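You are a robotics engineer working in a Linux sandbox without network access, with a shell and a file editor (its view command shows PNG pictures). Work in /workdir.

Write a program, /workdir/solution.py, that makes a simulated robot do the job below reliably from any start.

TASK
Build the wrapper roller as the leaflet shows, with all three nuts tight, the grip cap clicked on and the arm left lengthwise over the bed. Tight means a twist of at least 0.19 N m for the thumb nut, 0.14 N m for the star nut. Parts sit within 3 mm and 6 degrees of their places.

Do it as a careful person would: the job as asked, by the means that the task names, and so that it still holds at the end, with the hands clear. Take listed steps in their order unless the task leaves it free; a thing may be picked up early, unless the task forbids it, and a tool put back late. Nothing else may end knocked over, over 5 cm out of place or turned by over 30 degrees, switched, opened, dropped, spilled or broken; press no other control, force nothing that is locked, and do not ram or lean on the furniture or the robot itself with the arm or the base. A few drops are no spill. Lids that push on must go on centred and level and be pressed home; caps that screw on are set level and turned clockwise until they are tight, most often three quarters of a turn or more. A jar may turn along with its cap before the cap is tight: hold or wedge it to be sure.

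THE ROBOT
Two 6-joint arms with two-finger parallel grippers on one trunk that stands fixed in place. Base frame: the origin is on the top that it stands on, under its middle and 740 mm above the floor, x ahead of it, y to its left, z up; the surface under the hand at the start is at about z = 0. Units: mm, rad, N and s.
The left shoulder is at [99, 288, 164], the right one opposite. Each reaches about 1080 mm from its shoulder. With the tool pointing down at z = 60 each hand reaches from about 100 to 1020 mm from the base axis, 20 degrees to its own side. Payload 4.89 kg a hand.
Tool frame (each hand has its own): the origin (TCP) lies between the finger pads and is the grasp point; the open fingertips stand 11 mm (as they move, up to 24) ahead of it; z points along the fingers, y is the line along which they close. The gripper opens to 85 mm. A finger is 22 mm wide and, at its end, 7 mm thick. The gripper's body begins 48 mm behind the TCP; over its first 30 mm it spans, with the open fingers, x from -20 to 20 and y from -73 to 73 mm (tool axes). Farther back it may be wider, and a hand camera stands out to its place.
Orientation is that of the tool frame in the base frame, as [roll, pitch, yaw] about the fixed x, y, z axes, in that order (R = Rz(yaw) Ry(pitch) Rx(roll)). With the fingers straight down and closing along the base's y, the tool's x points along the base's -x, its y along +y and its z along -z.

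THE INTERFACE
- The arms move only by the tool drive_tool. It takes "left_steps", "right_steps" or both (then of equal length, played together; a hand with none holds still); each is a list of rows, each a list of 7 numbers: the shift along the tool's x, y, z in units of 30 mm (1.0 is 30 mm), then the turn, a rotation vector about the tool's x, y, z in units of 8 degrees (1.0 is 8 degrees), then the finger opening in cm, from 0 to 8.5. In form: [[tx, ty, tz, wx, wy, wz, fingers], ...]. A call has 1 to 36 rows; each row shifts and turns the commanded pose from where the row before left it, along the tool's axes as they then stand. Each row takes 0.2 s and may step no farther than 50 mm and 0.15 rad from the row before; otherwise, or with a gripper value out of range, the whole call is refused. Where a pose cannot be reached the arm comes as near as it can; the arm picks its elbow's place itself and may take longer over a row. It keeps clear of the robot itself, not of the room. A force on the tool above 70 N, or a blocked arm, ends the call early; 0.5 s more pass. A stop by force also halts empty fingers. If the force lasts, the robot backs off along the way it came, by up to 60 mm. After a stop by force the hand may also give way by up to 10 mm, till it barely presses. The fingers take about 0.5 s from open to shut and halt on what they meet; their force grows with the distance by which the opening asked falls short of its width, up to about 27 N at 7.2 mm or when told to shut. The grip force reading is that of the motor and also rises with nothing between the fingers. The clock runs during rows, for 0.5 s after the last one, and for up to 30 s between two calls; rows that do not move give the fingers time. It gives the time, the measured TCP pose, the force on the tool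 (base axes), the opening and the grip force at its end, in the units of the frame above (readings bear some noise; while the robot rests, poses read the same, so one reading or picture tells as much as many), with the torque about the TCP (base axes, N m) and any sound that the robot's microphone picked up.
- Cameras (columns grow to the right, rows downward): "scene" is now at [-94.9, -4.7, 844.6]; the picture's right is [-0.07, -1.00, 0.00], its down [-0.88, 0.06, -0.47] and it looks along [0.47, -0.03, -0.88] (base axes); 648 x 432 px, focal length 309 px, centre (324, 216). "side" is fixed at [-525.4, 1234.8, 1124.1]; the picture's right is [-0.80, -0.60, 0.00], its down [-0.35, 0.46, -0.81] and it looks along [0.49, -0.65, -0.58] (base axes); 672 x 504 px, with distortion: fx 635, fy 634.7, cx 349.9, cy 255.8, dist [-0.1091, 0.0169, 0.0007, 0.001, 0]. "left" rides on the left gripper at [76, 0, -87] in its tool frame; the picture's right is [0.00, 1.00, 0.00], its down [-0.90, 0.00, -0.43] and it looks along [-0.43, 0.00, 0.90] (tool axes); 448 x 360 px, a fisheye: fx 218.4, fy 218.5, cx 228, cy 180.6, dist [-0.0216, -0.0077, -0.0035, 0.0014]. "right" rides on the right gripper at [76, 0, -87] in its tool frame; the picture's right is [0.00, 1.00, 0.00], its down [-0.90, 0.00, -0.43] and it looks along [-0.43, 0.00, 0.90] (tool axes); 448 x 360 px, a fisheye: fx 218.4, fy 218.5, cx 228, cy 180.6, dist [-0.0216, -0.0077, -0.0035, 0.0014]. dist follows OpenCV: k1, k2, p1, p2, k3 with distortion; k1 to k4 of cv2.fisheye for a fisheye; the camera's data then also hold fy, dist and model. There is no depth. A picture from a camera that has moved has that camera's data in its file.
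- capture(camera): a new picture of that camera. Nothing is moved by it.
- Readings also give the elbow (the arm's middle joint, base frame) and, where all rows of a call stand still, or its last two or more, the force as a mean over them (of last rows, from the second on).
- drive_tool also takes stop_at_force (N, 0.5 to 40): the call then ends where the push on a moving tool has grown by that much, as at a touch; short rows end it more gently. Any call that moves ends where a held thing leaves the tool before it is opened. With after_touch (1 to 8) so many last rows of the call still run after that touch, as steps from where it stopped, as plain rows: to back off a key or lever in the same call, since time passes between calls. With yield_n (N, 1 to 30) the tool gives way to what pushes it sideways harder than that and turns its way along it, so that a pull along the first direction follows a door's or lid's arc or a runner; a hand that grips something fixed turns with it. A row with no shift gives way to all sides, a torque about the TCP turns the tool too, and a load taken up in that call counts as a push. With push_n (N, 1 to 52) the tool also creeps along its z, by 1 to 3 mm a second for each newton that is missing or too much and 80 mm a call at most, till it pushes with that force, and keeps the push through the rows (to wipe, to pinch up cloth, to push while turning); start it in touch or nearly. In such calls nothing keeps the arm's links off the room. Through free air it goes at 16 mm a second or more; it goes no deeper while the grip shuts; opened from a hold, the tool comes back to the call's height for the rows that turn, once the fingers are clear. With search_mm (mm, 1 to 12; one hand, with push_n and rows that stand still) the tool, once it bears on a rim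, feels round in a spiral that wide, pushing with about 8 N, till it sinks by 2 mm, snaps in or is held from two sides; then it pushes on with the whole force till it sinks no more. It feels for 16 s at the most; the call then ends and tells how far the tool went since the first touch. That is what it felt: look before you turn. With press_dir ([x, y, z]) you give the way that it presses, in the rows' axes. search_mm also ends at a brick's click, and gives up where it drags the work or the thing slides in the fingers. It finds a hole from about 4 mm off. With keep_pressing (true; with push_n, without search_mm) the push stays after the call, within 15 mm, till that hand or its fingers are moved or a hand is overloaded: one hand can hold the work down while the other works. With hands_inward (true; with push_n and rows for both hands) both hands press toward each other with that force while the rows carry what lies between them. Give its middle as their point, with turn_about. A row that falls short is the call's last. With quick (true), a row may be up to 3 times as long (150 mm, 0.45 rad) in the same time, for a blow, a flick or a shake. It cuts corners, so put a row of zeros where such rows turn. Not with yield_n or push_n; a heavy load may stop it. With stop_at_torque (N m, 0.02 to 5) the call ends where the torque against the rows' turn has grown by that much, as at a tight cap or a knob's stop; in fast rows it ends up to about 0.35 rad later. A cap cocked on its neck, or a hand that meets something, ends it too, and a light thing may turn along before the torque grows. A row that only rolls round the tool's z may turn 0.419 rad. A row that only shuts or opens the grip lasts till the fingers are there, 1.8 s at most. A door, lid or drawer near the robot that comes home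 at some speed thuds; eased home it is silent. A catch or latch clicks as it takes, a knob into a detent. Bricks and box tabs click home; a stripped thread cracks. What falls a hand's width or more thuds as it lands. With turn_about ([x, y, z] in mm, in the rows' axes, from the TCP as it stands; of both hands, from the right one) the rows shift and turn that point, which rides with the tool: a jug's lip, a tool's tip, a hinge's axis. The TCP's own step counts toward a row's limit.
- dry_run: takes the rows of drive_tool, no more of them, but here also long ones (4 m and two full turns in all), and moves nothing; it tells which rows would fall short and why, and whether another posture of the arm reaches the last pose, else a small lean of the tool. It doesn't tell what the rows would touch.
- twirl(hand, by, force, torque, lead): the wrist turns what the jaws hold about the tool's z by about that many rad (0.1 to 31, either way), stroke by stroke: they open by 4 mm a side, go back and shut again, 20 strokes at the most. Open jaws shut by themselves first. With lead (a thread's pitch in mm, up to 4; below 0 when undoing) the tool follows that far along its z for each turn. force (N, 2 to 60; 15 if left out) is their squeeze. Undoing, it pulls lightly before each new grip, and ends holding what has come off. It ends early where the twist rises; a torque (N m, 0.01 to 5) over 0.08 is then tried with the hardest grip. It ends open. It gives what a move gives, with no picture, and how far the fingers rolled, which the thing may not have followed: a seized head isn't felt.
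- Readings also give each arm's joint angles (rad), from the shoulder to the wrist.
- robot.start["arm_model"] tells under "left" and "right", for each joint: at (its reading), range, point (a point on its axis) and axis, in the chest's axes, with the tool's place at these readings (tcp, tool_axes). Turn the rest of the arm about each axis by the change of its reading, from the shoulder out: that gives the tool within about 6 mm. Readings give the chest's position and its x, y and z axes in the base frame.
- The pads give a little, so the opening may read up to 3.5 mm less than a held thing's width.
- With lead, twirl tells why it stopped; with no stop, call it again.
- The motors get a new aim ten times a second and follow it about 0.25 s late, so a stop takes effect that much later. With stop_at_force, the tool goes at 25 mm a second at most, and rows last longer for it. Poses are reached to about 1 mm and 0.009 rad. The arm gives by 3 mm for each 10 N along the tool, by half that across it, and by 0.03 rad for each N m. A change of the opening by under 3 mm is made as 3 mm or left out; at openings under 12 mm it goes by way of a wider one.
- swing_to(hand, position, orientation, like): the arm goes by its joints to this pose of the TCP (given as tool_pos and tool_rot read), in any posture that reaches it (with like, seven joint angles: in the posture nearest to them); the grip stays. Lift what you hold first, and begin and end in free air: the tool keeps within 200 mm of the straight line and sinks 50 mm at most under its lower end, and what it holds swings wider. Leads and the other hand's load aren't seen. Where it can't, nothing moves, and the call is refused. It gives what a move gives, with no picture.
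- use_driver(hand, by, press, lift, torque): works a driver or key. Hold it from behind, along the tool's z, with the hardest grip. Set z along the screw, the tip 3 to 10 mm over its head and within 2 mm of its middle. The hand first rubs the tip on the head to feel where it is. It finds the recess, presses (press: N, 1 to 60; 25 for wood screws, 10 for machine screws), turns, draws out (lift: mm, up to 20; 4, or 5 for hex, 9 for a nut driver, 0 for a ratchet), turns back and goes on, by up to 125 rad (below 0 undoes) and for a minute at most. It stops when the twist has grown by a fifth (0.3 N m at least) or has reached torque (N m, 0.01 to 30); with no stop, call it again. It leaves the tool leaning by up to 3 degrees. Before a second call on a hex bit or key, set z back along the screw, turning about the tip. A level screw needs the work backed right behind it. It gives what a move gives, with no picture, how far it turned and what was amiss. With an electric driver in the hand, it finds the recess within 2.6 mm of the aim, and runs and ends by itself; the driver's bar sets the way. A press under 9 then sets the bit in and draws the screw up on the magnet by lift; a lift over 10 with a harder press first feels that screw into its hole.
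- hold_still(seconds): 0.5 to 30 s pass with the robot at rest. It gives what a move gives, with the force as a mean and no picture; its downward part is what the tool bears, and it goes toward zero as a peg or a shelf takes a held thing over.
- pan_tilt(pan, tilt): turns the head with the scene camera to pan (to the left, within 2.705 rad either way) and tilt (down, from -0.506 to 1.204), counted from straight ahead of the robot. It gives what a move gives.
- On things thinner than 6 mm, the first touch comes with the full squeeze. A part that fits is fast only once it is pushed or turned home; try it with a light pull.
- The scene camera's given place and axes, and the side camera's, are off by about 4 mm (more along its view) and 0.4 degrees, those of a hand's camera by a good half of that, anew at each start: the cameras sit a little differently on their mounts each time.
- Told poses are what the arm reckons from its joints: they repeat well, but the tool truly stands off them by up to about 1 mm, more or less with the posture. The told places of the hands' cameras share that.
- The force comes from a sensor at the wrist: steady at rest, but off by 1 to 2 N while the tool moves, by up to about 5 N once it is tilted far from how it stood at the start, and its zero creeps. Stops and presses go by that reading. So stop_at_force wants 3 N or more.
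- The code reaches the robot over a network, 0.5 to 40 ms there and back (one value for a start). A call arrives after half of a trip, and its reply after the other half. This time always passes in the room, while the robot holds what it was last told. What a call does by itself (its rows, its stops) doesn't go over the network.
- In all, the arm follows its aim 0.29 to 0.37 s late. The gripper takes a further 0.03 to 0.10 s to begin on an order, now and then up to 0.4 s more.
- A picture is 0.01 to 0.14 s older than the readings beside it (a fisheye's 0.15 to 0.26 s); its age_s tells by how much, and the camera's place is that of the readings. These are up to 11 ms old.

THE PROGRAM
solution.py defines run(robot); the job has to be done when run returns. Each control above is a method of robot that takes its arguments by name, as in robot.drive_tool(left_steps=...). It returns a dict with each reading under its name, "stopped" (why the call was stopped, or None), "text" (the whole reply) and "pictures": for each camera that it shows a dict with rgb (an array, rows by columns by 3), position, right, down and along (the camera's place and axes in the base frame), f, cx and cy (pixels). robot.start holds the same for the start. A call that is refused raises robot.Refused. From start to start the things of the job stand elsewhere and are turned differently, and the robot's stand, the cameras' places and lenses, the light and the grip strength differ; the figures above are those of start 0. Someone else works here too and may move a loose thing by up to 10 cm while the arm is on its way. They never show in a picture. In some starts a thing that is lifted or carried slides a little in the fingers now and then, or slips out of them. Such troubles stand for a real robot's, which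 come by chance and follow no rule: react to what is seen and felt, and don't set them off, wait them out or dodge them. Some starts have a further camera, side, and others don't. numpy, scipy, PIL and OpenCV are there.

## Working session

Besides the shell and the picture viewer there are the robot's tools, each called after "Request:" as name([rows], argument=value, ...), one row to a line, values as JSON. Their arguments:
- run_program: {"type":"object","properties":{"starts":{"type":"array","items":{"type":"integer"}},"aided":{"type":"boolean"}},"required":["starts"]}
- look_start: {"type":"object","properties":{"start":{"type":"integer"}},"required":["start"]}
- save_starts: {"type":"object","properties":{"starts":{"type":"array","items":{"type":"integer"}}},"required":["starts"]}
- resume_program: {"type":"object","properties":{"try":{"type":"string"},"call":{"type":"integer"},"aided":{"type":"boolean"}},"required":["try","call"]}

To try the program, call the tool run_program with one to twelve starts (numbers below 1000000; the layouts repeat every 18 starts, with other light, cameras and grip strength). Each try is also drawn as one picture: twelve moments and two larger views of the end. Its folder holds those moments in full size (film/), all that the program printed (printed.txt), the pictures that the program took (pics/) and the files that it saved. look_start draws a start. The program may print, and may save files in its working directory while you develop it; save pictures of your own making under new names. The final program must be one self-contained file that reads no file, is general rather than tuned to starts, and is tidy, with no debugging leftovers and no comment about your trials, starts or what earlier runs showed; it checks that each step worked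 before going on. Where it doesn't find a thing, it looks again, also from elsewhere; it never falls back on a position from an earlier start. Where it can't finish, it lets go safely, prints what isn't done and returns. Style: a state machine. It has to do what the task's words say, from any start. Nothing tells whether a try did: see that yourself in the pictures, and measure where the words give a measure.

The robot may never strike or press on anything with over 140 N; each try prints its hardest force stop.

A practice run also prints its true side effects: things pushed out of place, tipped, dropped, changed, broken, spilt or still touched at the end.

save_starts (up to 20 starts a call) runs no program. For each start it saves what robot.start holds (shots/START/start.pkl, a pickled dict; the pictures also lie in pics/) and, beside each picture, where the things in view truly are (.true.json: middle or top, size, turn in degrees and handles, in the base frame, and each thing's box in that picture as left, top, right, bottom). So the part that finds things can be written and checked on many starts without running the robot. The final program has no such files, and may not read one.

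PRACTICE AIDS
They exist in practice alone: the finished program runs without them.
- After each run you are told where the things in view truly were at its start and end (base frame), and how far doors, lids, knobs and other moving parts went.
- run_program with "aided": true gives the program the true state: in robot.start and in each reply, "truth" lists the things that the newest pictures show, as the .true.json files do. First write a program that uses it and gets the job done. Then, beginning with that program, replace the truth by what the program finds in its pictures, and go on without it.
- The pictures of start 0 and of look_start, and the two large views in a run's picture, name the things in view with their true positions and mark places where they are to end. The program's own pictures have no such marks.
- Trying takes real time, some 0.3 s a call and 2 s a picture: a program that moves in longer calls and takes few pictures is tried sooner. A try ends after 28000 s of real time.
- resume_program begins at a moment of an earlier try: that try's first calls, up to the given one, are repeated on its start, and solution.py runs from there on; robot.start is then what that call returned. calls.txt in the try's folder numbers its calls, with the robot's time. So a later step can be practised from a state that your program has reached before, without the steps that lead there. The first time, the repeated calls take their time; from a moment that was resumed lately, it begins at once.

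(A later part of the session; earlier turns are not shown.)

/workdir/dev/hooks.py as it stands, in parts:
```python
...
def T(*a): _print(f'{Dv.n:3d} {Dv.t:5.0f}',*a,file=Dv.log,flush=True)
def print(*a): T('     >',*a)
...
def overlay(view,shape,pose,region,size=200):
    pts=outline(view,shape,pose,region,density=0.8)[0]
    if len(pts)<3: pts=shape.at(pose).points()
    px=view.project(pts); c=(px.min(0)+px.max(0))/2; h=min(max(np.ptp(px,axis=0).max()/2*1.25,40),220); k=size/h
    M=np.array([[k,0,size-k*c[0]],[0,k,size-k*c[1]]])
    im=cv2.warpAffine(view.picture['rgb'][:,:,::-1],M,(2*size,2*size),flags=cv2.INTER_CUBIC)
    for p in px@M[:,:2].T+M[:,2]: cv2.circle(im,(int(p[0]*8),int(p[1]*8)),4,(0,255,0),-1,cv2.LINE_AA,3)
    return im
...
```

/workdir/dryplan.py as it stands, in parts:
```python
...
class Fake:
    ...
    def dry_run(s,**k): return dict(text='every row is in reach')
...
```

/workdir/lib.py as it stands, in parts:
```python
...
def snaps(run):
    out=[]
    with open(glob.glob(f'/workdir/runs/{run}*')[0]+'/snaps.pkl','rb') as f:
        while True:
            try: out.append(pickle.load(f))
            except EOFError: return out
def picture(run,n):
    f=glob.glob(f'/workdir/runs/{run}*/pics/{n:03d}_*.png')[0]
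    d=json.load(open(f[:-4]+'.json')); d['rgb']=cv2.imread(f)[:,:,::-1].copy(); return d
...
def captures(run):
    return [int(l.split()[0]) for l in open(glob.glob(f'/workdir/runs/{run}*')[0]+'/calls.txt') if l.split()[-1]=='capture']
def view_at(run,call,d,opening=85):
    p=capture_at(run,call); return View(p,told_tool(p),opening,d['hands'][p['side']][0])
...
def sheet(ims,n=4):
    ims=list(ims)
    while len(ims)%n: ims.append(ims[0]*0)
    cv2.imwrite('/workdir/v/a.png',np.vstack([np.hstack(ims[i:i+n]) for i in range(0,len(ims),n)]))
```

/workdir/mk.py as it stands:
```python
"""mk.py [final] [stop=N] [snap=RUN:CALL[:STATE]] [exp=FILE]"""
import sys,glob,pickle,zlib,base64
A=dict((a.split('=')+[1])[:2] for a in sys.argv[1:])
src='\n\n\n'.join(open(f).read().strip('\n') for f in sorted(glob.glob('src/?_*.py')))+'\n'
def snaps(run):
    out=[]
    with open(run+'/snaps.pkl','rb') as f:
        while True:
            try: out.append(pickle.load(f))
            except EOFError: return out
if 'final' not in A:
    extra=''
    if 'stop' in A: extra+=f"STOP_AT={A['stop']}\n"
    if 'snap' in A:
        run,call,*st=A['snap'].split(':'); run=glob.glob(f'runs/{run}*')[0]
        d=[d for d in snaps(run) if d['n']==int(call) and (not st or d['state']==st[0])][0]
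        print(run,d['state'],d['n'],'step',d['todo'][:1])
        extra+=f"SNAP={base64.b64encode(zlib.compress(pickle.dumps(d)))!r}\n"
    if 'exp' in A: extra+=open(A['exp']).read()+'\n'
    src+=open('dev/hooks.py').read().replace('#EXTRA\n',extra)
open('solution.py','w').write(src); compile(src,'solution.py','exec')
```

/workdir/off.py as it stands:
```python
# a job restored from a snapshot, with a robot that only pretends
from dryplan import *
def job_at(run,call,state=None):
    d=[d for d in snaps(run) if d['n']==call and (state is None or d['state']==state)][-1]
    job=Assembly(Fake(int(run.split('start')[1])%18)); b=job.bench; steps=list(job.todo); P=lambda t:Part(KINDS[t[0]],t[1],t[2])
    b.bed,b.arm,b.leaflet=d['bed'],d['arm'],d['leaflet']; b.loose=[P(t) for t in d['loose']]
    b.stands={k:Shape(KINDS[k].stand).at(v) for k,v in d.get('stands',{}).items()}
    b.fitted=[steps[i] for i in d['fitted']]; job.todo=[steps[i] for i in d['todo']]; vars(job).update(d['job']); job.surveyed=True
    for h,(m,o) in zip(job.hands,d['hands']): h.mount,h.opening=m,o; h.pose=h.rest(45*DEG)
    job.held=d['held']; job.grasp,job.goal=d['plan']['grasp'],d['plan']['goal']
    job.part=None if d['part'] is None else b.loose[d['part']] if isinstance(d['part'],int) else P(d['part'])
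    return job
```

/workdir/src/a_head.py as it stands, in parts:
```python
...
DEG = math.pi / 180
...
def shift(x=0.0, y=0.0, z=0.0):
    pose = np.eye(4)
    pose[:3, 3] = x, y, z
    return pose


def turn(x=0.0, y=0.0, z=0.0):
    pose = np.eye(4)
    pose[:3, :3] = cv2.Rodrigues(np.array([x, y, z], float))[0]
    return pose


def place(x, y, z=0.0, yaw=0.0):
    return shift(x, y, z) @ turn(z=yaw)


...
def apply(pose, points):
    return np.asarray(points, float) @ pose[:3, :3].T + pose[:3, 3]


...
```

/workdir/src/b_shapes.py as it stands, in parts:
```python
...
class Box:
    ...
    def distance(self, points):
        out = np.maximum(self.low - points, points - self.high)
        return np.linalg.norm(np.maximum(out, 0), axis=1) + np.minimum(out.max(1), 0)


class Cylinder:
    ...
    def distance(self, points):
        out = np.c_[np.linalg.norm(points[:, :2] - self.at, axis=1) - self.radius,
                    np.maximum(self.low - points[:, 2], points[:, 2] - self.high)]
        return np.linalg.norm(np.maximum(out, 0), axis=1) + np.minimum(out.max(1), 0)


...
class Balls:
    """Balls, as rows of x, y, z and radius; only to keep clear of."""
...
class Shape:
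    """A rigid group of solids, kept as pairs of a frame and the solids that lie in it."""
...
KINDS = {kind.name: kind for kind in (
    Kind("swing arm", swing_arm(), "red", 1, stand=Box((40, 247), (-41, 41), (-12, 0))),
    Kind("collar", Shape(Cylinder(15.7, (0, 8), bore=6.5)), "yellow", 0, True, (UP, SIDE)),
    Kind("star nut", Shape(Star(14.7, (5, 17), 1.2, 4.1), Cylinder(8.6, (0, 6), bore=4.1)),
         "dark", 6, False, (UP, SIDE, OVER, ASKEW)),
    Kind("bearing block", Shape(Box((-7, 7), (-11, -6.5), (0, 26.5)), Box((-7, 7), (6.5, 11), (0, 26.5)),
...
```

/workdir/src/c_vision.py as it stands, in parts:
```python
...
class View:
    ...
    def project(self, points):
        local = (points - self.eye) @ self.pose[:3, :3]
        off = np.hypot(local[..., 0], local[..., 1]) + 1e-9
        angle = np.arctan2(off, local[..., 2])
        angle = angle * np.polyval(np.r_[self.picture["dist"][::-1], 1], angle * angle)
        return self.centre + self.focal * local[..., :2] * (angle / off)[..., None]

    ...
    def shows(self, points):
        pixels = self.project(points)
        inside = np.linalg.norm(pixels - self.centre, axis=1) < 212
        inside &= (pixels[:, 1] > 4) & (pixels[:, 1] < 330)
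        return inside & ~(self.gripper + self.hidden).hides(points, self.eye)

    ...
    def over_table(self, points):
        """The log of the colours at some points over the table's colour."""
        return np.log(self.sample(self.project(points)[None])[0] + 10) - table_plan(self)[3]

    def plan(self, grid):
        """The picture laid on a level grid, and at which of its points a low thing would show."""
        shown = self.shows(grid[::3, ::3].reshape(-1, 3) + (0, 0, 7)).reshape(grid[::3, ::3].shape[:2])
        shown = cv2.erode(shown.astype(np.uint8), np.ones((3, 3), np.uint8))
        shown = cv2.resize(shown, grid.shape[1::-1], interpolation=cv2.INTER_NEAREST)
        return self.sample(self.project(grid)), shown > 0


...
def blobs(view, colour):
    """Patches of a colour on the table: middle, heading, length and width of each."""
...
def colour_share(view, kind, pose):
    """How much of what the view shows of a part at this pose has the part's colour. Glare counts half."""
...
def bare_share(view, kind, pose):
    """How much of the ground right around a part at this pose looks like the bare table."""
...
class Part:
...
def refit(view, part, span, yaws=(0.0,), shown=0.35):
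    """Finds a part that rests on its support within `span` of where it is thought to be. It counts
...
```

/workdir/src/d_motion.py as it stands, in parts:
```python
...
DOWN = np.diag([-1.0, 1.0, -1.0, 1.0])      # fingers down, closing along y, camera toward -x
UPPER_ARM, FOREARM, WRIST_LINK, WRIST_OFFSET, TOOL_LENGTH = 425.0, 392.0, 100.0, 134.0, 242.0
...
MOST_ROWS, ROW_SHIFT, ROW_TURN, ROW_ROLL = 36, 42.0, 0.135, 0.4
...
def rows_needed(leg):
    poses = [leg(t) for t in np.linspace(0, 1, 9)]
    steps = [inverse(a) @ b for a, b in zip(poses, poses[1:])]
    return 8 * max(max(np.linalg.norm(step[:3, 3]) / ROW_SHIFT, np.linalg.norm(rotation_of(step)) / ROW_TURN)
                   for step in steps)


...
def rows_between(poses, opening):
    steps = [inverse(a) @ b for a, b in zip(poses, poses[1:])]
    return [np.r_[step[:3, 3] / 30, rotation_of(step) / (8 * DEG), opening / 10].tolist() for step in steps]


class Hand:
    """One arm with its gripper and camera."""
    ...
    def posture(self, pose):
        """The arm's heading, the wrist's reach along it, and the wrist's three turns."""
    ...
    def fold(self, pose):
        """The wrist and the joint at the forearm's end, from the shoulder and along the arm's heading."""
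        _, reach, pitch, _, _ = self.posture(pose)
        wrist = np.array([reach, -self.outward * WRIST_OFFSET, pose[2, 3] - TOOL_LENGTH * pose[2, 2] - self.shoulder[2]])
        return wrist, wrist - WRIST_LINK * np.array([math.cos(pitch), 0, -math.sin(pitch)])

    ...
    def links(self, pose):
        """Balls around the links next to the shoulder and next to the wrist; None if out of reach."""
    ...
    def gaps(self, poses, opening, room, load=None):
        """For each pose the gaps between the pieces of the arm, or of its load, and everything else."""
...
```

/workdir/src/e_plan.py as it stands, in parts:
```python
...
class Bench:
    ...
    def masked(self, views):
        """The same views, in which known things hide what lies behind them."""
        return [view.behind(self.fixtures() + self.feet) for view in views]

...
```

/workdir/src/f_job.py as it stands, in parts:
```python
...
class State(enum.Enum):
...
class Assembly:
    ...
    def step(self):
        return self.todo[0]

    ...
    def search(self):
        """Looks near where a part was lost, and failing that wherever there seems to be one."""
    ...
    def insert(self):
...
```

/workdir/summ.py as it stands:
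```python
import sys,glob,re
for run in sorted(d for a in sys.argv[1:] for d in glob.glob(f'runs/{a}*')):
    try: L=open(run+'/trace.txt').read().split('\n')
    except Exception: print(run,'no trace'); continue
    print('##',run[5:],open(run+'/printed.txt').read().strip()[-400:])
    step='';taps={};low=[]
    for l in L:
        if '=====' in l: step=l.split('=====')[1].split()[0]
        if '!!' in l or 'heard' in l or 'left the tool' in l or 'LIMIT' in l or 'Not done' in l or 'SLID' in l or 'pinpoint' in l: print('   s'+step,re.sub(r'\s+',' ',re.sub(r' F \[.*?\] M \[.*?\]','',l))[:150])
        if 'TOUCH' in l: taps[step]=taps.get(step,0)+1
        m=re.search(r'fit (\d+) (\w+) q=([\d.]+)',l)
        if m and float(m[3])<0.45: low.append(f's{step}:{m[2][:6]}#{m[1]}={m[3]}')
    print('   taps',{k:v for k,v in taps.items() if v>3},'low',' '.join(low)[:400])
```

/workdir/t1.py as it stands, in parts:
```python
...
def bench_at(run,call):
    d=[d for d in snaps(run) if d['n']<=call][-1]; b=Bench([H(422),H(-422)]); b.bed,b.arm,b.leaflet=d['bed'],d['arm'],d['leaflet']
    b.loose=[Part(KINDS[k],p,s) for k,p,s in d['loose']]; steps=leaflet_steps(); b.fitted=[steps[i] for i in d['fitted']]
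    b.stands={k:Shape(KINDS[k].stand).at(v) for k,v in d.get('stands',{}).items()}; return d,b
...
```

Request:
run_program(starts=[42,32,33])

```text
start 42: the program ran to its end; ended at 802 s after 456 calls; force stops 0; side effects: none; picture: runs/034_start42/film.png
truly, at the start (base frame, mm): roller bed middle [365.0, -10.0, 30.0], turned -90.0 degrees; swing arm middle [211.0, 2.0, 61.0], turned -88.0 degrees; brass collar middle [243.0, 256.0, 4.0], turned -148.0 degrees; brass collar middle [527.0, 319.0, 4.0], turned 50.0 degrees; brass collar middle [315.0, 404.0, 4.0], turned 23.0 degrees; bearing block middle [135.0, -18.0, 13.0], turned -105.0 degrees; bearing cover middle [418.0, 300.0, 5.0], turned -143.0 degrees; bearing block middle [389.0, 238.0, 13.0], turned -76.0 degrees; bearing cover middle [583.0, 390.0, 5.0], turned -19.0 degrees; dough wiper middle [43.0, -133.0, 13.0], turned -37.0 degrees; steel drum middle [419.0, -356.0, 27.0], turned -3.0 degrees; wooden grip middle [256.0, 349.0, 38.0], turned 66.0 degrees; thumb nut middle [300.0, -270.0, 8.0], turned 1.0 degrees; thumb nut middle [351.0, -313.0, 8.0], turned -146.0 degrees; star nut middle [312.0, -439.0, 9.0], turned -33.0 degrees; grip cap middle [219.0, 195.0, 8.0], turned 70.0 degrees
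truly, at the end (base frame, mm): roller bed middle [365.0, -10.0, 30.0], turned -90.0 degrees; swing arm middle [372.0, -1.0, 68.0], turned -89.0 degrees; brass collar middle [365.0, 145.0, 44.0], turned -148.0 degrees; brass collar middle [365.0, 145.0, 14.0], turned 34.0 degrees; brass collar middle [315.0, 404.0, 4.0], turned 23.0 degrees; bearing block middle [367.0, 93.0, 34.0], turned -89.0 degrees; bearing cover middle [367.0, 92.0, 53.0], turned 91.0 degrees; bearing block middle [371.0, -93.0, 34.0], turned -89.0 degrees; bearing cover middle [583.0, 390.0, 5.0], turned -19.0 degrees; dough wiper middle [400.0, 0.0, 45.0], turned -89.0 degrees; steel drum middle [369.0, 0.0, 30.0], turned 1.0 degrees; wooden grip middle [256.0, 349.0, 38.0], turned 66.0 degrees; thumb nut middle [300.0, -270.0, 8.0], turned 1.0 degrees; thumb nut middle [351.0, -313.0, 8.0], turned -146.0 degrees; star nut middle [365.0, 145.0, 57.0], turned 66.0 degrees; grip cap middle [219.0, 195.0, 8.0], turned 70.0 degrees
calls 456 time 802.3 todo 7

start 32: the program ran to its end; ended at 299 s after 242 calls; force stops 0; side effects: none; picture: runs/034_start32/film.png
truly, at the start (base frame, mm): roller bed middle [302.0, -53.0, 30.0], turned -92.0 degrees; swing arm middle [133.0, -94.0, 61.0], turned -83.0 degrees; brass collar middle [141.0, 105.0, 4.0], turned -96.0 degrees; brass collar middle [98.0, 213.0, 4.0], turned -130.0 degrees; brass collar middle [331.0, 420.0, 4.0], turned -94.0 degrees; bearing block middle [35.0, 125.0, 13.0], turned -119.0 degrees; bearing cover middle [247.0, 374.0, 5.0], turned 103.0 degrees; bearing block middle [293.0, 187.0, 13.0], turned -143.0 degrees; bearing cover middle [358.0, 277.0, 5.0], turned -54.0 degrees; dough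 wiper middle [283.0, -462.0, 13.0], turned -32.0 degrees; steel drum middle [429.0, -410.0, 27.0], turned 19.0 degrees; wooden grip middle [474.0, 334.0, 38.0], turned 61.0 degrees; thumb nut middle [230.0, -363.0, 8.0], turned -100.0 degrees; thumb nut middle [172.0, -324.0, 8.0], turned -135.0 degrees; star nut middle [150.0, -508.0, 9.0], turned 90.0 degrees; grip cap middle [22.0, 262.0, 8.0], turned -123.0 degrees
truly, at the end (base frame, mm): roller bed middle [302.0, -53.0, 30.0], turned -92.0 degrees; swing arm middle [305.0, -45.0, 68.0], turned -92.0 degrees; brass collar middle [306.0, 102.0, 14.0], turned -23.0 degrees; brass collar middle [307.0, 102.0, 44.0], turned -132.0 degrees; brass collar middle [331.0, 420.0, 4.0], turned -94.0 degrees; bearing block middle [35.0, 125.0, 13.0], turned -119.0 degrees; bearing cover middle [247.0, 374.0, 5.0], turned 103.0 degrees; bearing block middle [293.0, 187.0, 13.0], turned -143.0 degrees; bearing cover middle [358.0, 277.0, 5.0], turned -54.0 degrees; dough wiper middle [283.0, -462.0, 13.0], turned -32.0 degrees; steel drum middle [429.0, -410.0, 27.0], turned 19.0 degrees; wooden grip middle [474.0, 334.0, 38.0], turned 61.0 degrees; thumb nut middle [230.0, -363.0, 8.0], turned -100.0 degrees; thumb nut middle [172.0, -324.0, 8.0], turned -135.0 degrees; star nut middle [150.0, -508.0, 9.0], turned 90.0 degrees; grip cap middle [22.0, 262.0, 8.0], turned -123.0 degrees
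calls 242 time 268.6 todo 13

start 33: the program ran to its end; ended at 1296 s after 658 calls; force stops 0; side effects: none; picture: runs/034_start33/film.png
truly, at the start (base frame, mm): roller bed middle [400.0, -270.0, 30.0], turned -89.0 degrees; swing arm middle [221.0, -274.0, 61.0], turned -79.0 degrees; brass collar middle [345.0, 117.0, 4.0], turned -80.0 degrees; brass collar middle [474.0, -5.0, 4.0], turned 34.0 degrees; brass collar middle [563.0, 96.0, 4.0], turned 83.0 degrees; bearing block middle [76.0, -98.0, 13.0], turned 62.0 degrees; bearing cover middle [60.0, -162.0, 5.0], turned 177.0 degrees; bearing block middle [476.0, 144.0, 13.0], turned 63.0 degrees; bearing cover middle [261.0, -18.0, 5.0], turned 1.0 degrees; dough wiper middle [274.0, -593.0, 13.0], turned -50.0 degrees; steel drum middle [534.0, -604.0, 27.0], turned -15.0 degrees; wooden grip middle [399.0, 44.0, 38.0], turned 23.0 degrees; thumb nut middle [420.0, -518.0, 8.0], turned -82.0 degrees; thumb nut middle [453.0, -598.0, 8.0], turned -167.0 degrees; star nut middle [323.0, -691.0, 9.0], turned 174.0 degrees; grip cap middle [246.0, 168.0, 8.0], turned -112.0 degrees
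truly, at the end (base frame, mm): roller bed middle [400.0, -270.0, 30.0], turned -89.0 degrees; swing arm middle [404.0, -261.0, 68.0], turned -89.0 degrees; brass collar middle [398.0, -115.0, 14.0], turned -139.0 degrees; brass collar middle [405.0, -405.0, 36.0], turned -37.0 degrees; brass collar middle [397.0, -115.0, 44.0], turned 68.0 degrees; bearing block middle [403.0, -353.0, 34.0], turned 91.0 degrees; bearing cover middle [403.0, -353.0, 53.0], turned 91.0 degrees; bearing block middle [399.0, -167.0, 34.0], turned 92.0 degrees; bearing cover middle [399.0, -167.0, 53.0], turned 91.0 degrees; dough wiper middle [431.0, -260.0, 45.0], turned 91.0 degrees; steel drum middle [401.0, -262.0, 30.0], turned 1.0 degrees; wooden grip middle [404.0, -404.0, 78.0], turned -50.0 degrees; thumb nut middle [425.0, -352.0, 66.0], turned 17.0 degrees; thumb nut middle [421.0, -167.0, 65.0], turned -70.0 degrees; star nut middle [397.0, -115.0, 57.0], turned 0.0 degrees; grip cap middle [405.0, -405.0, 124.0], turned 160.0 degrees
calls 658 time 1295.7 todo 0
```

```bash
cd /workdir && python3 summ.py 034
```

```text
## 034_start32 calls 242 time 268.6 todo 13
   s1 134 207 SLID [-0.61 0.28 -1.23]
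   s3 178 269 !! Setback no hand can take the star nut
   s3 186 269 !! Setback no hand can take the star nut
   s3 194 269 !! Setback no hand can take the star nut
   s3 202 269 !! Setback no hand can take the star nut
   s3 210 269 !! Setback no hand can take the star nut
   s3 218 269 !! Setback no hand can take the star nut
   s3 226 269 !! Setback no hand can take the star nut
   s3 234 269 !! Setback no hand can take the star nut
   s3 242 269 !! Setback no hand can take the star nut
   s3 242 269 > Not done: star nut, inner bearing block, outer bearing block, wiper, drum, inner cover, outer cover, inner thumb nut, outer thumb nut, handl
   taps {} low 
## 034_start33 calls 658 time 1295.7 todo 0
   s  82 114 !! Setback the swing arm did not show well enough to calibrate a camera
   s1 229 351 SLID [0.95 0.03 1.35]
   s1 233 361 SLID [-0.01 0.14 -1.82]
   s14 630 1250 r drive 20 {'force': 25} [413.6, -405.5, 155.1] w 0.0 row 12: TOUCH {'heard': 'snap'}
   taps {'4': 8} low s:find_m#14=0.25 s:find_m#15=0.23 s:find_m#16=0.26 s:find_m#17=0.22 s:find_m#18=0.26 s:find_m#19=0.31 s:find_m#20=0.24 s5:check_#81=0.42 s5:check_#82=0.37 s7:check_#93=0.37 s10:check_#111=0.42 s11:check_#117=0.39
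## 034_start42 calls 456 time 802.3 todo 7
   s9 351 626 pinpoint 3 8 ('cover', array([286.25, -14.76, 21.05]), array([0.99, 0.02, 0.11]))
   s9 355 634 !! Setback the cover is no longer where it was
   s9 369 661 pinpoint 3 10 ('cover', array([ 501.52, -247.71, 7.7 ]), array([1., 0., 0.]))
   s9 373 670 !! Setback the cover is no longer where it was
   s9 385 690 pinpoint 3 0 None
   s9 434 762 pinpoint 3 12 ('cover', array([ 534.92, -623.1 , 7.7 ]), array([ 1., -0., -0.]))
   s9 439 774 !! Setback the cover is no longer where it was
   s9 451 794 pinpoint 3 3 ('cover', array([ 623.84, -624.3 , 4.41]), array([ 0.99, 0.03, -0.15]))
   s9 451 794 !! Setback no hand can take the cover
   s9 454 798 !! Setback no hand can take the cover
   s9 454 798 !! Setback no hand can take the cover
   s9 454 798 !! Setback no hand can take the cover
   s9 454 798 !! Setback no hand can take the cover
   s9 454 798 !! Setback no hand can take the cover
   s9 454 798 > Not done: outer cover, inner thumb nut, outer thumb nut, handle collar, grip, grip cap, swing arm along the bed
   taps {} low s7:check_#67=0.42 s9:pick#80=0.30 s9:pick#83=0.33
```

```bash
cd /workdir && grep "===== 3" -A14 runs/034_start32/trace.txt | head -16 | cut -c1-420; grep "^.*loose" runs/034_start32/trace.txt runs/034_start42/trace.txt | cut -c1-520 | head -4
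```

```text
168   263 ===== 3 star nut
171   269   dry right hand would fall short: row 15, 16, 17, 18, 19, 20, 21 (row 15: the arm would meet the robot's body; short by 11.0 mm and 0.0 rad; another posture of the a
172   269   dry right hand would fall short: row 16, 17, 18, 19, 20, 21, 22, 23, 24, 25 (row 16: the arm would meet the robot's body; short by 11.0 mm and 0.0 rad; another post
173   269   dry right hand would fall short: row 12, 13, 14, 15, 16, 17, 18, 19, 20 (row 12: the arm would meet the robot's body; short by 37.0 mm and 0.0 rad; another posture 
174   269   dry right hand would fall short: row 12, 13, 14, 15, 16, 17, 18, 19 (row 12: the arm would meet the robot's body; short by 75.0 mm and 0.175 rad; another posture of
175   269   dry right hand would fall short: row 8, 9, 10, 11 (row 8: the arm would meet the robot's body; short by 25.0 mm and 0.0 rad; another posture of the arm reaches the 
176   269   dry right hand would fall short: row 8, 9, 10, 11, 12, 13 (row 8: the arm would meet the robot's body; short by 25.0 mm and 0.0 rad; another posture of the arm reac
177   269   dry right hand would fall short: row 13, 14, 15, 16, 17 (row 13: the arm would meet the robot's body; short by 25.0 mm and 0.0 rad; another posture of the arm reach
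178   269   dry right hand would fall short: row 13, 14, 15, 16, 17, 18 (row 13: the arm would meet the robot's body; short by 25.0 mm and 0.0 rad; another posture of the arm r
178   269   !! Setback no hand can take the star nut
178   269      > PLAN: no hand can take the star nut
178   269 RECOVER
178   269 ===== 3 star nut
179   269   dry right hand would fall short: row 15, 16, 17, 18, 19, 20, 21 (row 15: the arm would meet the robot's body; short by 11.0 mm and 0.0 rad; another posture of the a
180   269   dry right hand would fall short: row 16, 17, 18, 19, 20, 21, 22, 23, 24, 25 (row 16: the arm would meet the robot's body; short by 11.0 mm and 0.0 rad; another post
181   269   dry right hand would fall short: row 12, 13, 14, 15, 16, 17, 18, 19, 20 (row 12: the arm would meet the robot's body; short by 37.0 mm and 0.0 rad; another posture 
runs/034_start32/trace.txt: 93   134 loose [('swing', 138, -93, 0.66), ('colla', 141, 105, 0.85), ('colla', 98, 214, 0.75), ('colla', 331, 419, 0.73), ('star ', 149, -508, 0.81), ('beari', 35, 126, 0.7), ('beari', 292, 184, 0.68), ('wiper', 283, -463, 0.94), ('drum', 430, -410, 0.7), ('cover', 358, 275, 0.84), ('cover', 248, 374, 0.81), ('thumb', 172, -325, 0.84), ('thumb', 231, -363, 0.82), ('grip', 475, 334, 0.78), ('cap', 22, 263, 0.81)]
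runs/034_start42/trace.txt: 81   114 loose [('swing', 212, 3, 0.63), ('colla', 527, 320, 0.81), ('colla', 243, 257, 0.78), ('colla', 315, 404, 0.74), ('star ', 312, -439, 0.76), ('beari', 135, -19, 0.68), ('beari', 390, 239, 0.64), ('wiper', 42, -131, 0.89), ('drum', 417, -356, 0.58), ('cover', 417, 301, 0.73), ('thumb', 301, -271, 0.82), ('thumb', 352, -313, 0.78), ('grip', 256, 351, 0.82), ('cap', 219, 197, 0.84)]
runs/034_start42/trace.txt:351   626 loose [('colla', 315, 404, 0.74), ('thumb', 301, -271, 0.82), ('thumb', 352, -313, 0.78), ('grip', 256, 351, 0.82), ('cap', 219, 197, 0.84), ('cover', 286, -15, 1.0)]
runs/034_start42/trace.txt:369   661 loose [('colla', 315, 404, 0.74), ('thumb', 301, -271, 0.82), ('thumb', 352, -313, 0.78), ('grip', 256, 351, 0.82), ('cap', 219, 197, 0.84), ('cover', 502, -248, 1.0)]
```

```bash
cd /workdir && cat > /tmp/t.py <<'EOF'
import sys; sys.path.insert(0,'/workdir')
from off import *
job=job_at('034_start32',170,'PLAN') if any(d['n']==170 and d['state']=='PLAN' for d in snaps('034_start32')) else job_at('034_start32',168,'PLAN')
def cf(hand,legs):
    counts = np.array([rows_needed(leg) for leg in legs]) + 0.01
    counts = np.ceil(counts * min(0.5, (MOST_ROWS - len(legs)) / counts.sum())).astype(int)
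    if len(legs)>4:
        take=legs[3](1)
        print(hand.side,'aside' if job.step.aside else '',counts.cumsum(),'take',take[:3,3].round(),'z',take[:3,2],'x',take[:3,0],'post',(np.array(hand.posture(take))*[57.3,1,57.3,57.3,57.3]).round(),'span',round(math.hypot(*hand.fold(take)[1][::2])))
        return False
    return True
Hand.can_follow=cf
try:
    while job.plan() is State.PLAN: pass
except Setback as e: print(e)
print(job.hands[0].robot.start['arm_model']['right'])
EOF
python3 /tmp/t.py; sed -n 171,172p runs/034_start32/calls.txt; ls runs/034_start32 | grep -v fit
```

```text
right aside [ 1 12 13 14 15 16 17 31 32 33] take [ 151. -511.   31.] z [-0.21  0.37 -0.91] x [ 0.45 -0.79 -0.42] post [ -88.  186.   22.  -11. -155.] span 156
right aside [ 1 13 14 15 16 17 18 30 31 32] take [ 151. -511.   31.] z [-0.21  0.37 -0.91] x [ 0.45 -0.79 -0.42] post [ -88.  186.   22.  -11. -155.] span 156
right aside [ 1  6  7  8  9 10 11 19 20 21] take [ 152. -513.   31.] z [-0.29  0.5  -0.82] x [-0.41  0.71  0.57] post [-83. 231.  33. -13.  19.] span 189
right aside [ 1  6  7  8  9 10 11 17 18 19] take [ 152. -513.   31.] z [-0.29  0.5  -0.82] x [-0.41  0.71  0.57] post [-83. 231.  33. -13.  19.] span 189
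right aside [ 1  6  7  8  9 10 11 18 19 20] take [ 155. -508.   31.] z [-0.57  0.   -0.82] x [-0.82  0.    0.57] post [-53. 210.  23. -27.  48.] span 157
right aside [ 1  6  7  8  9 10 11 19 20 21] take [ 155. -508.   31.] z [-0.57  0.   -0.82] x [-0.82  0.    0.57] post [-53. 210.  23. -27.  48.] span 157
right aside [ 1 11 12 13 14 15 16 29 30 31] take [ 155. -508.   31.] z [-0.57  0.   -0.82] x [ 0.82 -0.   -0.57] post [ -53.  210.   23.  -27. -132.] span 157
right aside [ 1 11 12 13 14 15 16 26 27 28] take [ 155. -508.   31.] z [-0.57  0.   -0.82] x [ 0.82 -0.   -0.57] post [ -53.  210.   23.  -27. -132.] span 157
no hand can take the star nut
{'at': [0.02025, -0.13614, 0.0, 1.85337, 1.71845, 1.5694, 0.01972], 'range': [[-2.96706, 2.96706], [-1.65806, 1.95477], [0.0, 0.0], [0.03491, 2.86234], [-1.15192, 4.76475], [-2.96706, 2.96706], [-3.05433, 3.05433]], 'point': [[60.0, -420.0, 0.0], [57.2, -282.0, 0.0], [57.2, -282.0, 0.0], [2.2, -414.2, 421.1], [389.9, -406.3, 363.9], [387.3, -279.3, 363.9], [487.4, -277.2, 264.0]], 'axis': [[0.0, 0.0, 1.0], [-0.0203, 0.9998, 0.0], [0.0, 0.0, 0.0], [-0.0203, 0.9998, 0.0], [0.0203, -0.9998, 0.0], [-0.9998, -0.0203, -0.0011], [0.0011, 0.0015, -1.0]], 'slides': [False, False, False, False, False, False, False], 'tcp': [487.6, -276.9, 122.0], 'tool_axes': [[-1.0, -0.0006, -0.0011], [-0.0006, 1.0, 0.0015], [0.0011, 0.0015, -1.0]]}
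171 269.2 s dry_run
172 269.7 s dry_run
calls.txt
film
film.png
pics
printed.txt
snaps.pkl
solution.py
trace.txt
```

```bash
cd /workdir && cp dev/x.py dev/drop.py && cat > dev/reach.py <<'EOF'
import re
def experiment(job,state):
    hand=job.hands[1]
    def pose_at(h,r,p,ro,z,side=0):
        pose=turn(z=h*DEG)@turn(y=p*DEG)@turn(x=side*DEG)@turn(z=ro*DEG)@DOWN
        pose[:2,3]=apply(place(*hand.shoulder,h*DEG),(r,-hand.outward*WRIST_OFFSET,0))[:2]+TOOL_LENGTH*pose[:2,2]; pose[2,3]=z; return pose
    for h in (-120,-88,-45,0,50):
      for ro in (0,150):
        for z in (30,120):
            out=[]
            for p in (-20,0,20,35,50):
                arc=hand.arc(hand.pose,pose_at(h,380,p,ro,250),None); rs=np.arange(340,95,-10)
                poses=[hand.pose]+[arc(t) for t in np.linspace(0,1,9)[1:]]+[pose_at(h,380,p,ro,z)]+[pose_at(h,r,p,ro,z) for r in rs]
                t=job.robot.r.dry_run(right_steps=rows_between(poses,45))['text']
                m=re.search(r'\(row (\d+): (.*?);',t)
                k=int(m[1])-10 if m else len(rs)
                mine=[r for r in rs if hand.gaps([pose_at(h,r,p,ro,z)],45,Shape())[0].min()>0]
                if k<1: out.append(f'p{p}: early {k} {m[2][-12:]}'); continue
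                r=rs[k-1]; sp=math.hypot(*hand.fold(pose_at(h,r,p,ro,z))[1][::2])
                out.append(f'p{p}: {r} sp{sp:.0f} my{min(mine,default=0)} {m[2][-5:] if m else ""}')
            T(h,ro,z,' | '.join(out))
EOF
python3 mk.py snap=034_start32:168:FIND exp=dev/reach.py
```

```text
runs/034_start32 FIND 168 step [3]
```

Request:
resume_program(try="034_start32", call=170)

```text
start 32: the program ran to its end; ended at 272 s after 100 calls; force stops 0; side effects: none; picture: runs/035_start32/film.png
truly, at the start (base frame, mm): roller bed middle [302.0, -53.0, 30.0], turned -92.0 degrees; swing arm middle [133.0, -94.0, 61.0], turned -83.0 degrees; brass collar middle [141.0, 105.0, 4.0], turned -96.0 degrees; brass collar middle [98.0, 213.0, 4.0], turned -130.0 degrees; brass collar middle [331.0, 420.0, 4.0], turned -94.0 degrees; bearing block middle [35.0, 125.0, 13.0], turned -119.0 degrees; bearing cover middle [247.0, 374.0, 5.0], turned 103.0 degrees; bearing block middle [293.0, 187.0, 13.0], turned -143.0 degrees; bearing cover middle [358.0, 277.0, 5.0], turned -54.0 degrees; dough wiper middle [283.0, -462.0, 13.0], turned -32.0 degrees; steel drum middle [429.0, -410.0, 27.0], turned 19.0 degrees; wooden grip middle [474.0, 334.0, 38.0], turned 61.0 degrees; thumb nut middle [230.0, -363.0, 8.0], turned -100.0 degrees; thumb nut middle [172.0, -324.0, 8.0], turned -135.0 degrees; star nut middle [150.0, -508.0, 9.0], turned 90.0 degrees; grip cap middle [22.0, 262.0, 8.0], turned -123.0 degrees
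truly, at the end (base frame, mm): roller bed middle [302.0, -53.0, 30.0], turned -92.0 degrees; swing arm middle [305.0, -45.0, 68.0], turned -92.0 degrees; brass collar middle [306.0, 102.0, 14.0], turned -23.0 degrees; brass collar middle [307.0, 102.0, 44.0], turned -132.0 degrees; brass collar middle [331.0, 420.0, 4.0], turned -94.0 degrees; bearing block middle [35.0, 125.0, 13.0], turned -119.0 degrees; bearing cover middle [247.0, 374.0, 5.0], turned 103.0 degrees; bearing block middle [293.0, 187.0, 13.0], turned -143.0 degrees; bearing cover middle [358.0, 277.0, 5.0], turned -54.0 degrees; dough wiper middle [283.0, -462.0, 13.0], turned -32.0 degrees; steel drum middle [429.0, -410.0, 27.0], turned 19.0 degrees; wooden grip middle [474.0, 334.0, 38.0], turned 61.0 degrees; thumb nut middle [230.0, -363.0, 8.0], turned -100.0 degrees; thumb nut middle [172.0, -324.0, 8.0], turned -135.0 degrees; star nut middle [150.0, -508.0, 9.0], turned 90.0 degrees; grip cap middle [22.0, 262.0, 8.0], turned -123.0 degrees
calls 168 time 0 todo 12
```

```bash
cd /workdir && cut -c10-200 runs/035*/trace.txt | head -30
```

```text
 -120 0 30 p-20: 230 sp148 my210  body | p0: 210 sp154 my170  body | p20: 230 sp186 my220  body | p35: 250 sp207 my240  body | p50: 260 sp219 my260  body
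 -120 0 120 p-20: 140 sp156 my120  body | p0: 170 sp210 my160  body | p20: 190 sp238 my180  body | p35: 220 sp253 my200  body | p50: 270 sp279 my240  body
 -120 150 30 p-20: 230 sp148 my210  body | p0: 210 sp154 my170  body | p20: 190 sp160 my150  body | p35: 230 sp192 my170  body | p50: 270 sp228 my190  body
 -120 150 120 p-20: 140 sp156 my100  body | p0: 130 sp200 my100  body | p20: 190 sp238 my170  body | p35: 250 sp270 my220  body | p50: 290 sp294 my260  body
 -88 0 30 p-20: 230 sp148 my210  body | p0: 210 sp154 my170  body | p20: 230 sp186 my220  body | p35: 250 sp207 my240  body | p50: 260 sp219 my260  body
 -88 0 120 p-20: 140 sp156 my120  body | p0: 170 sp210 my160  body | p20: 190 sp238 my180  body | p35: 220 sp253 my200  body | p50: 270 sp279 my240  body
 -88 150 30 p-20: 230 sp148 my210  body | p0: 210 sp154 my170  body | p20: 190 sp160 my150  body | p35: 220 sp184 my170  body | p50: 260 sp219 my190  body
 -88 150 120 p-20: 140 sp156 my100  body | p0: 130 sp200 my100  body | p20: 190 sp238 my170  body | p35: 250 sp270 my220  body | p50: 290 sp294 my260  body
 -45 0 30 p-20: 230 sp148 my210  body | p0: 210 sp154 my170  body | p20: 230 sp186 my220  body | p35: 250 sp207 my240  body | p50: 260 sp219 my260  body
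 -45 0 120 p-20: 140 sp156 my120  body | p0: 170 sp210 my160  body | p20: 190 sp238 my180  body | p35: 220 sp253 my200  body | p50: 270 sp279 my240  body
 -45 150 30 p-20: 230 sp148 my210  body | p0: 210 sp154 my170  body | p20: 190 sp160 my150  body | p35: 220 sp184 my170  body | p50: 260 sp219 my190  body
 -45 150 120 p-20: 140 sp156 my100  body | p0: 160 sp207 my100  body | p20: 190 sp238 my170  body | p35: 250 sp270 my220  body | p50: 290 sp294 my260  body
 0 0 30 p-20: 230 sp148 my210  body | p0: 210 sp154 my170  body | p20: 230 sp186 my220  body | p35: 250 sp207 my240  body | p50: 260 sp219 my260  body
 0 0 120 p-20: 140 sp156 my120  body | p0: 170 sp210 my160  body | p20: 190 sp238 my180  body | p35: 220 sp253 my200  body | p50: 270 sp279 my240  body
 0 150 30 p-20: 230 sp148 my210  body | p0: 210 sp154 my170  body | p20: 190 sp160 my150  body | p35: 220 sp184 my170  body | p50: 270 sp228 my190  body
 0 150 120 p-20: 140 sp156 my100  body | p0: 130 sp200 my100  body | p20: 190 sp238 my170  body | p35: 250 sp270 my220  body | p50: 290 sp294 my260  body
 50 0 30 p-20: 230 sp148 my210  body | p0: 210 sp154 my170  body | p20: 230 sp186 my220  body | p35: 250 sp207 my240  body | p50: 260 sp219 my260  body
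 50 0 120 p-20: 140 sp156 my120  body | p0: 170 sp210 my160  body | p20: 190 sp238 my180  body | p35: 220 sp253 my200  body | p50: 270 sp279 my240  body
 50 150 30 p-20: 230 sp148 my210  body | p0: 210 sp154 my170  body | p20: 190 sp160 my150  body | p35: 220 sp184 my170  body | p50: 270 sp228 my190  body
 50 150 120 p-20: 140 sp156 my100  body | p0: 140 sp202 my100  body | p20: 190 sp238 my170  body | p35: 250 sp270 my220  body | p50: 290 sp294 my260  body
```

```bash
cd /workdir && cat > /tmp/t.py <<'EOF'
import sys; sys.path.insert(0,'/workdir')
from off import *
import re
hand=job_at('034_start32',168,'FIND').hands[1]
def pose_at(h,r,p,ro,z):
    pose=turn(z=h*DEG)@turn(y=p*DEG)@turn(z=ro*DEG)@DOWN
    pose[:2,3]=apply(place(*hand.shoulder,h*DEG),(r,-hand.outward*WRIST_OFFSET,0))[:2]+TOOL_LENGTH*pose[:2,2]; pose[2,3]=z; return pose
zs=[20,0,-40,-80,-130,-180,-242]
for l in open(glob.glob('runs/035*/trace.txt')[0]):
    w=l.split()
    if w[2]!='-45': continue
    for p,r in re.findall(r'p(-?\d+): (\d+)',l):
        pose=pose_at(-45,int(r)-5,int(p),int(w[3]),int(w[4])); inner,outer=hand.links(pose)
        pts=apply(pose,[(0,0,z) for z in zs]); B=Balls(inner)
        print(w[3],w[4],p,r,B.distance(pts).round(),'outer',(B.distance(outer[-12:,:3])).min().round(),'mine',hand.gaps([pose],45,Shape())[0].min().round())
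EOF
python3 /tmp/t.py
```

```text
0 30 -20 230 [280. 274. 251. 228. 206. 191. 182.] outer 82.0 mine 124.0
0 30 0 210 [183. 183. 167. 154. 147. 152. 174.] outer 89.0 mine 43.0
0 30 20 230 [129. 134. 125. 121. 129. 149. 186.] outer 121.0 mine 13.0
0 30 35 250 [102. 110. 106. 109. 125. 152. 195.] outer 141.0 mine 8.0
0 30 50 260 [ 83.  90.  90.  97. 119. 150. 198.] outer 143.0 mine 4.0
0 120 -20 140 [175. 164. 146. 135. 132. 142. 170.] outer 93.0 mine 23.0
0 120 0 170 [119. 113. 107. 111. 128. 156. 200.] outer 146.0 mine 11.0
0 120 20 190 [ 56.  53.  58.  75. 108. 148. 203.] outer 140.0 mine 6.0
0 120 35 220 [ 30.  30.  42.  66. 105. 149. 207.] outer 140.0 mine 14.0
0 120 50 270 [ 28.  33.  54.  83. 126. 171. 230.] outer 162.0 mine 18.0
150 30 -20 230 [280. 274. 251. 228. 206. 191. 182.] outer 82.0 mine 155.0
150 30 0 210 [183. 183. 167. 154. 147. 152. 174.] outer 89.0 mine 103.0
150 30 20 190 [103. 107.  93.  84.  89. 110. 149.] outer 95.0 mine 40.0
150 30 35 220 [ 87.  93.  84.  82.  95. 122. 166.] outer 116.0 mine 37.0
150 30 50 260 [ 83.  90.  90.  97. 119. 150. 198.] outer 143.0 mine 49.0
150 120 -20 140 [175. 164. 146. 135. 132. 142. 170.] outer 93.0 mine 88.0
150 120 0 160 [110. 103.  97. 101. 119. 148. 194.] outer 142.0 mine 55.0
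150 120 20 190 [ 56.  53.  58.  75. 108. 148. 203.] outer 140.0 mine 18.0
150 120 35 250 [ 54.  57.  72.  96. 133. 176. 232.] outer 167.0 mine 32.0
150 120 50 290 [ 44.  51.  74. 103. 145. 190. 248.] outer 181.0 mine 22.0
```

```bash
cd /workdir && cat > /tmp/t.py <<'EOF'
import sys; sys.path.insert(0,'/workdir')
from t1 import *
run='034_start42'; caps=captures(run); kind=KINDS['cover']
d,b=bench_at(run,330); true=place(583,390,0,(-19+90)*DEG)
ims=[]
for c in caps[:12]+[c for c in caps if 300<c<345]:
    v=b.masked([view_at(run,c,d)])[0]
    if not v.shows(true[None,:3,3])[0]: continue
    p=refit(v,Part(kind,true),4,np.arange(-2,3)*3*DEG,.7)
    near=[(x[0][:2].round().tolist(),round(x[2]),round(x[3])) for x in blobs(v,'dark') if np.hypot(*(x[0][:2]-true[:2,3]))<60]
    print(c,v.eye.round(),f'score {p.score:.2f} col {colour_share(v,kind,p.pose):.2f} bare {bare_share(v,kind,p.pose):.2f}',near,'light',v.over_table(apply(true,[(0,0,10),(0,10,10),(25,0,0),(-25,0,0)])).mean(1))
    ims.append(overlay(v,kind.shape,shift(900)@p.pose,size=130) if 0 else cv2.resize(cv2.getRectSubPix(v.picture['rgb'][:,:,::-1].copy(),(110,110),tuple(map(float,v.project(true[:3,3])))),(330,330),interpolation=cv2.INTER_CUBIC))
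sheet(ims,4)
EOF
python3 /tmp/t.py
```

```text
7 [452. 542. 399.] score 0.00 col 0.28 bare 1.00 [([579.0, 414.0], 25, 8)] light [-0.08 -0.5  -0.08 -0.28]
10 [452. 312. 399.] score 0.00 col 0.08 bare 1.00 [([573.0, 390.0], 61, 10)] light [-0.04 -0.3  -0.22 -0.11]
13 [451.  82. 399.] score 0.00 col 0.04 bare 1.00 [([572.0, 356.0], 17, 10)] light [-0.09 -0.2  -0.1  -0.45]
33 [ 451. -120.  398.] score 0.00 col 0.00 bare 0.00 [] light [ 0.55  0.45  0.56 -0.37]
305 [452. 541. 399.] score 0.00 col 0.29 bare 0.95 [([580.0, 415.0], 23, 21)] light [-0.14 -0.55 -0.1  -0.34]
308 [453. 312. 400.] score 0.00 col 0.09 bare 1.00 [([574.0, 389.0], 61, 16)] light [-0.04 -0.27 -0.46 -0.16]
311 [452.  82. 400.] score 0.00 col 0.01 bare 1.00 [([572.0, 356.0], 16, 11)] light [-0.1  -0.18 -0.11 -0.45]
331 [ 451. -119.  398.] score 0.00 col 0.00 bare 0.03 [] light [ 0.58  0.44  0.57 -0.26]
```

View /workdir/v/a.png

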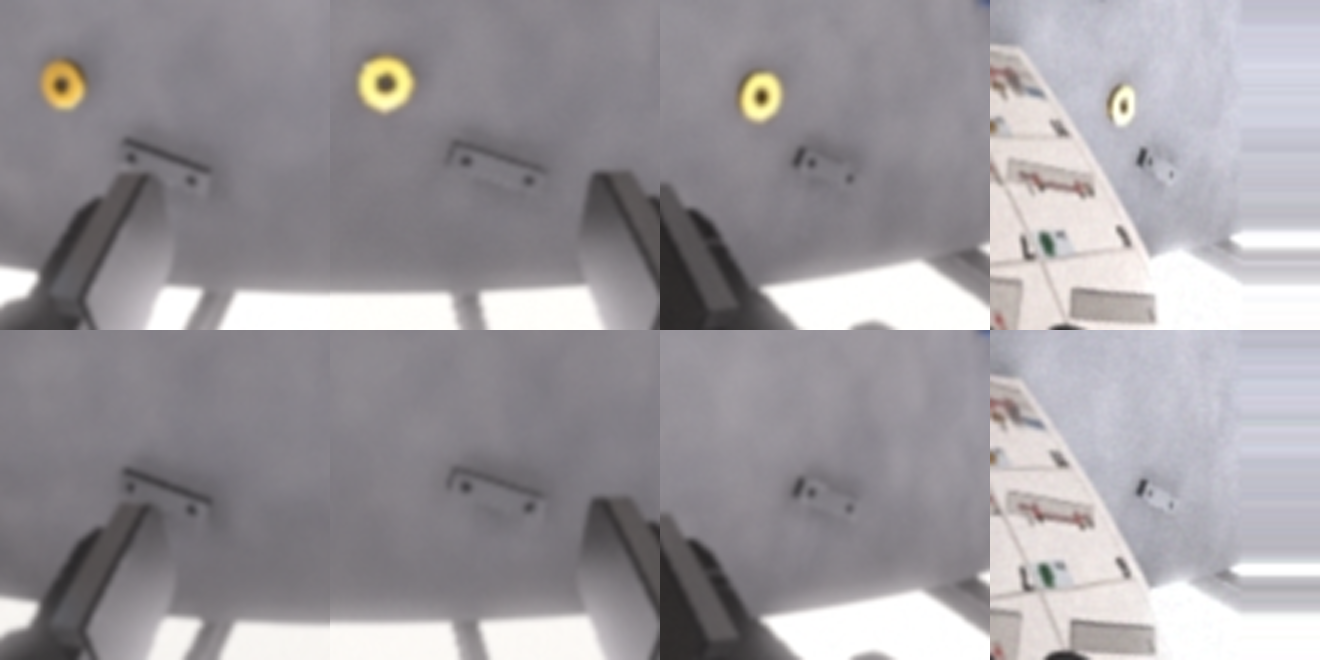

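```bash
cd /workdir && grep "pin$\|pick q" runs/034_start42/trace.txt | tail -7 | cut -c1-120; python3 - <<'EOF'
import cv2,numpy as np,re
ns=[int(l.split()[3]) for l in open('runs/034_start42/trace.txt') if l.strip().endswith(' pin')][-4:]
ims=[cv2.resize(cv2.imread(f'runs/034_start42/fit{n:03d}.jpg'),(750,250)) for n in ns]
cv2.imwrite('v/a.png',np.vstack([np.hstack(ims[:2]),np.hstack(ims[2:])]))
EOF
```

```text
286   532    fit 72 pick q=0.68 seen=1.00 d= [-0.08 -0.03 -0.    0.   -0.    0.72] at [417.98 300.32  -0.  ] 36.8
351   626    fit 79 pin
355   634    fit 80 pick q=0.30 seen=1.00 d= [-2.17  0.45 -0.   -0.    0.    0.97] at [296.04  -0.23  20.49] -9.4
369   661    fit 81 pin
434   762    fit 82 pin
439   774    fit 83 pick q=0.33 seen=1.00 d= [ 1.06 -0.04  0.   -0.   -0.   -0.02] at [ 526.61 -630.01    7.7 ] 93.9
451   794    fit 84 pin
```

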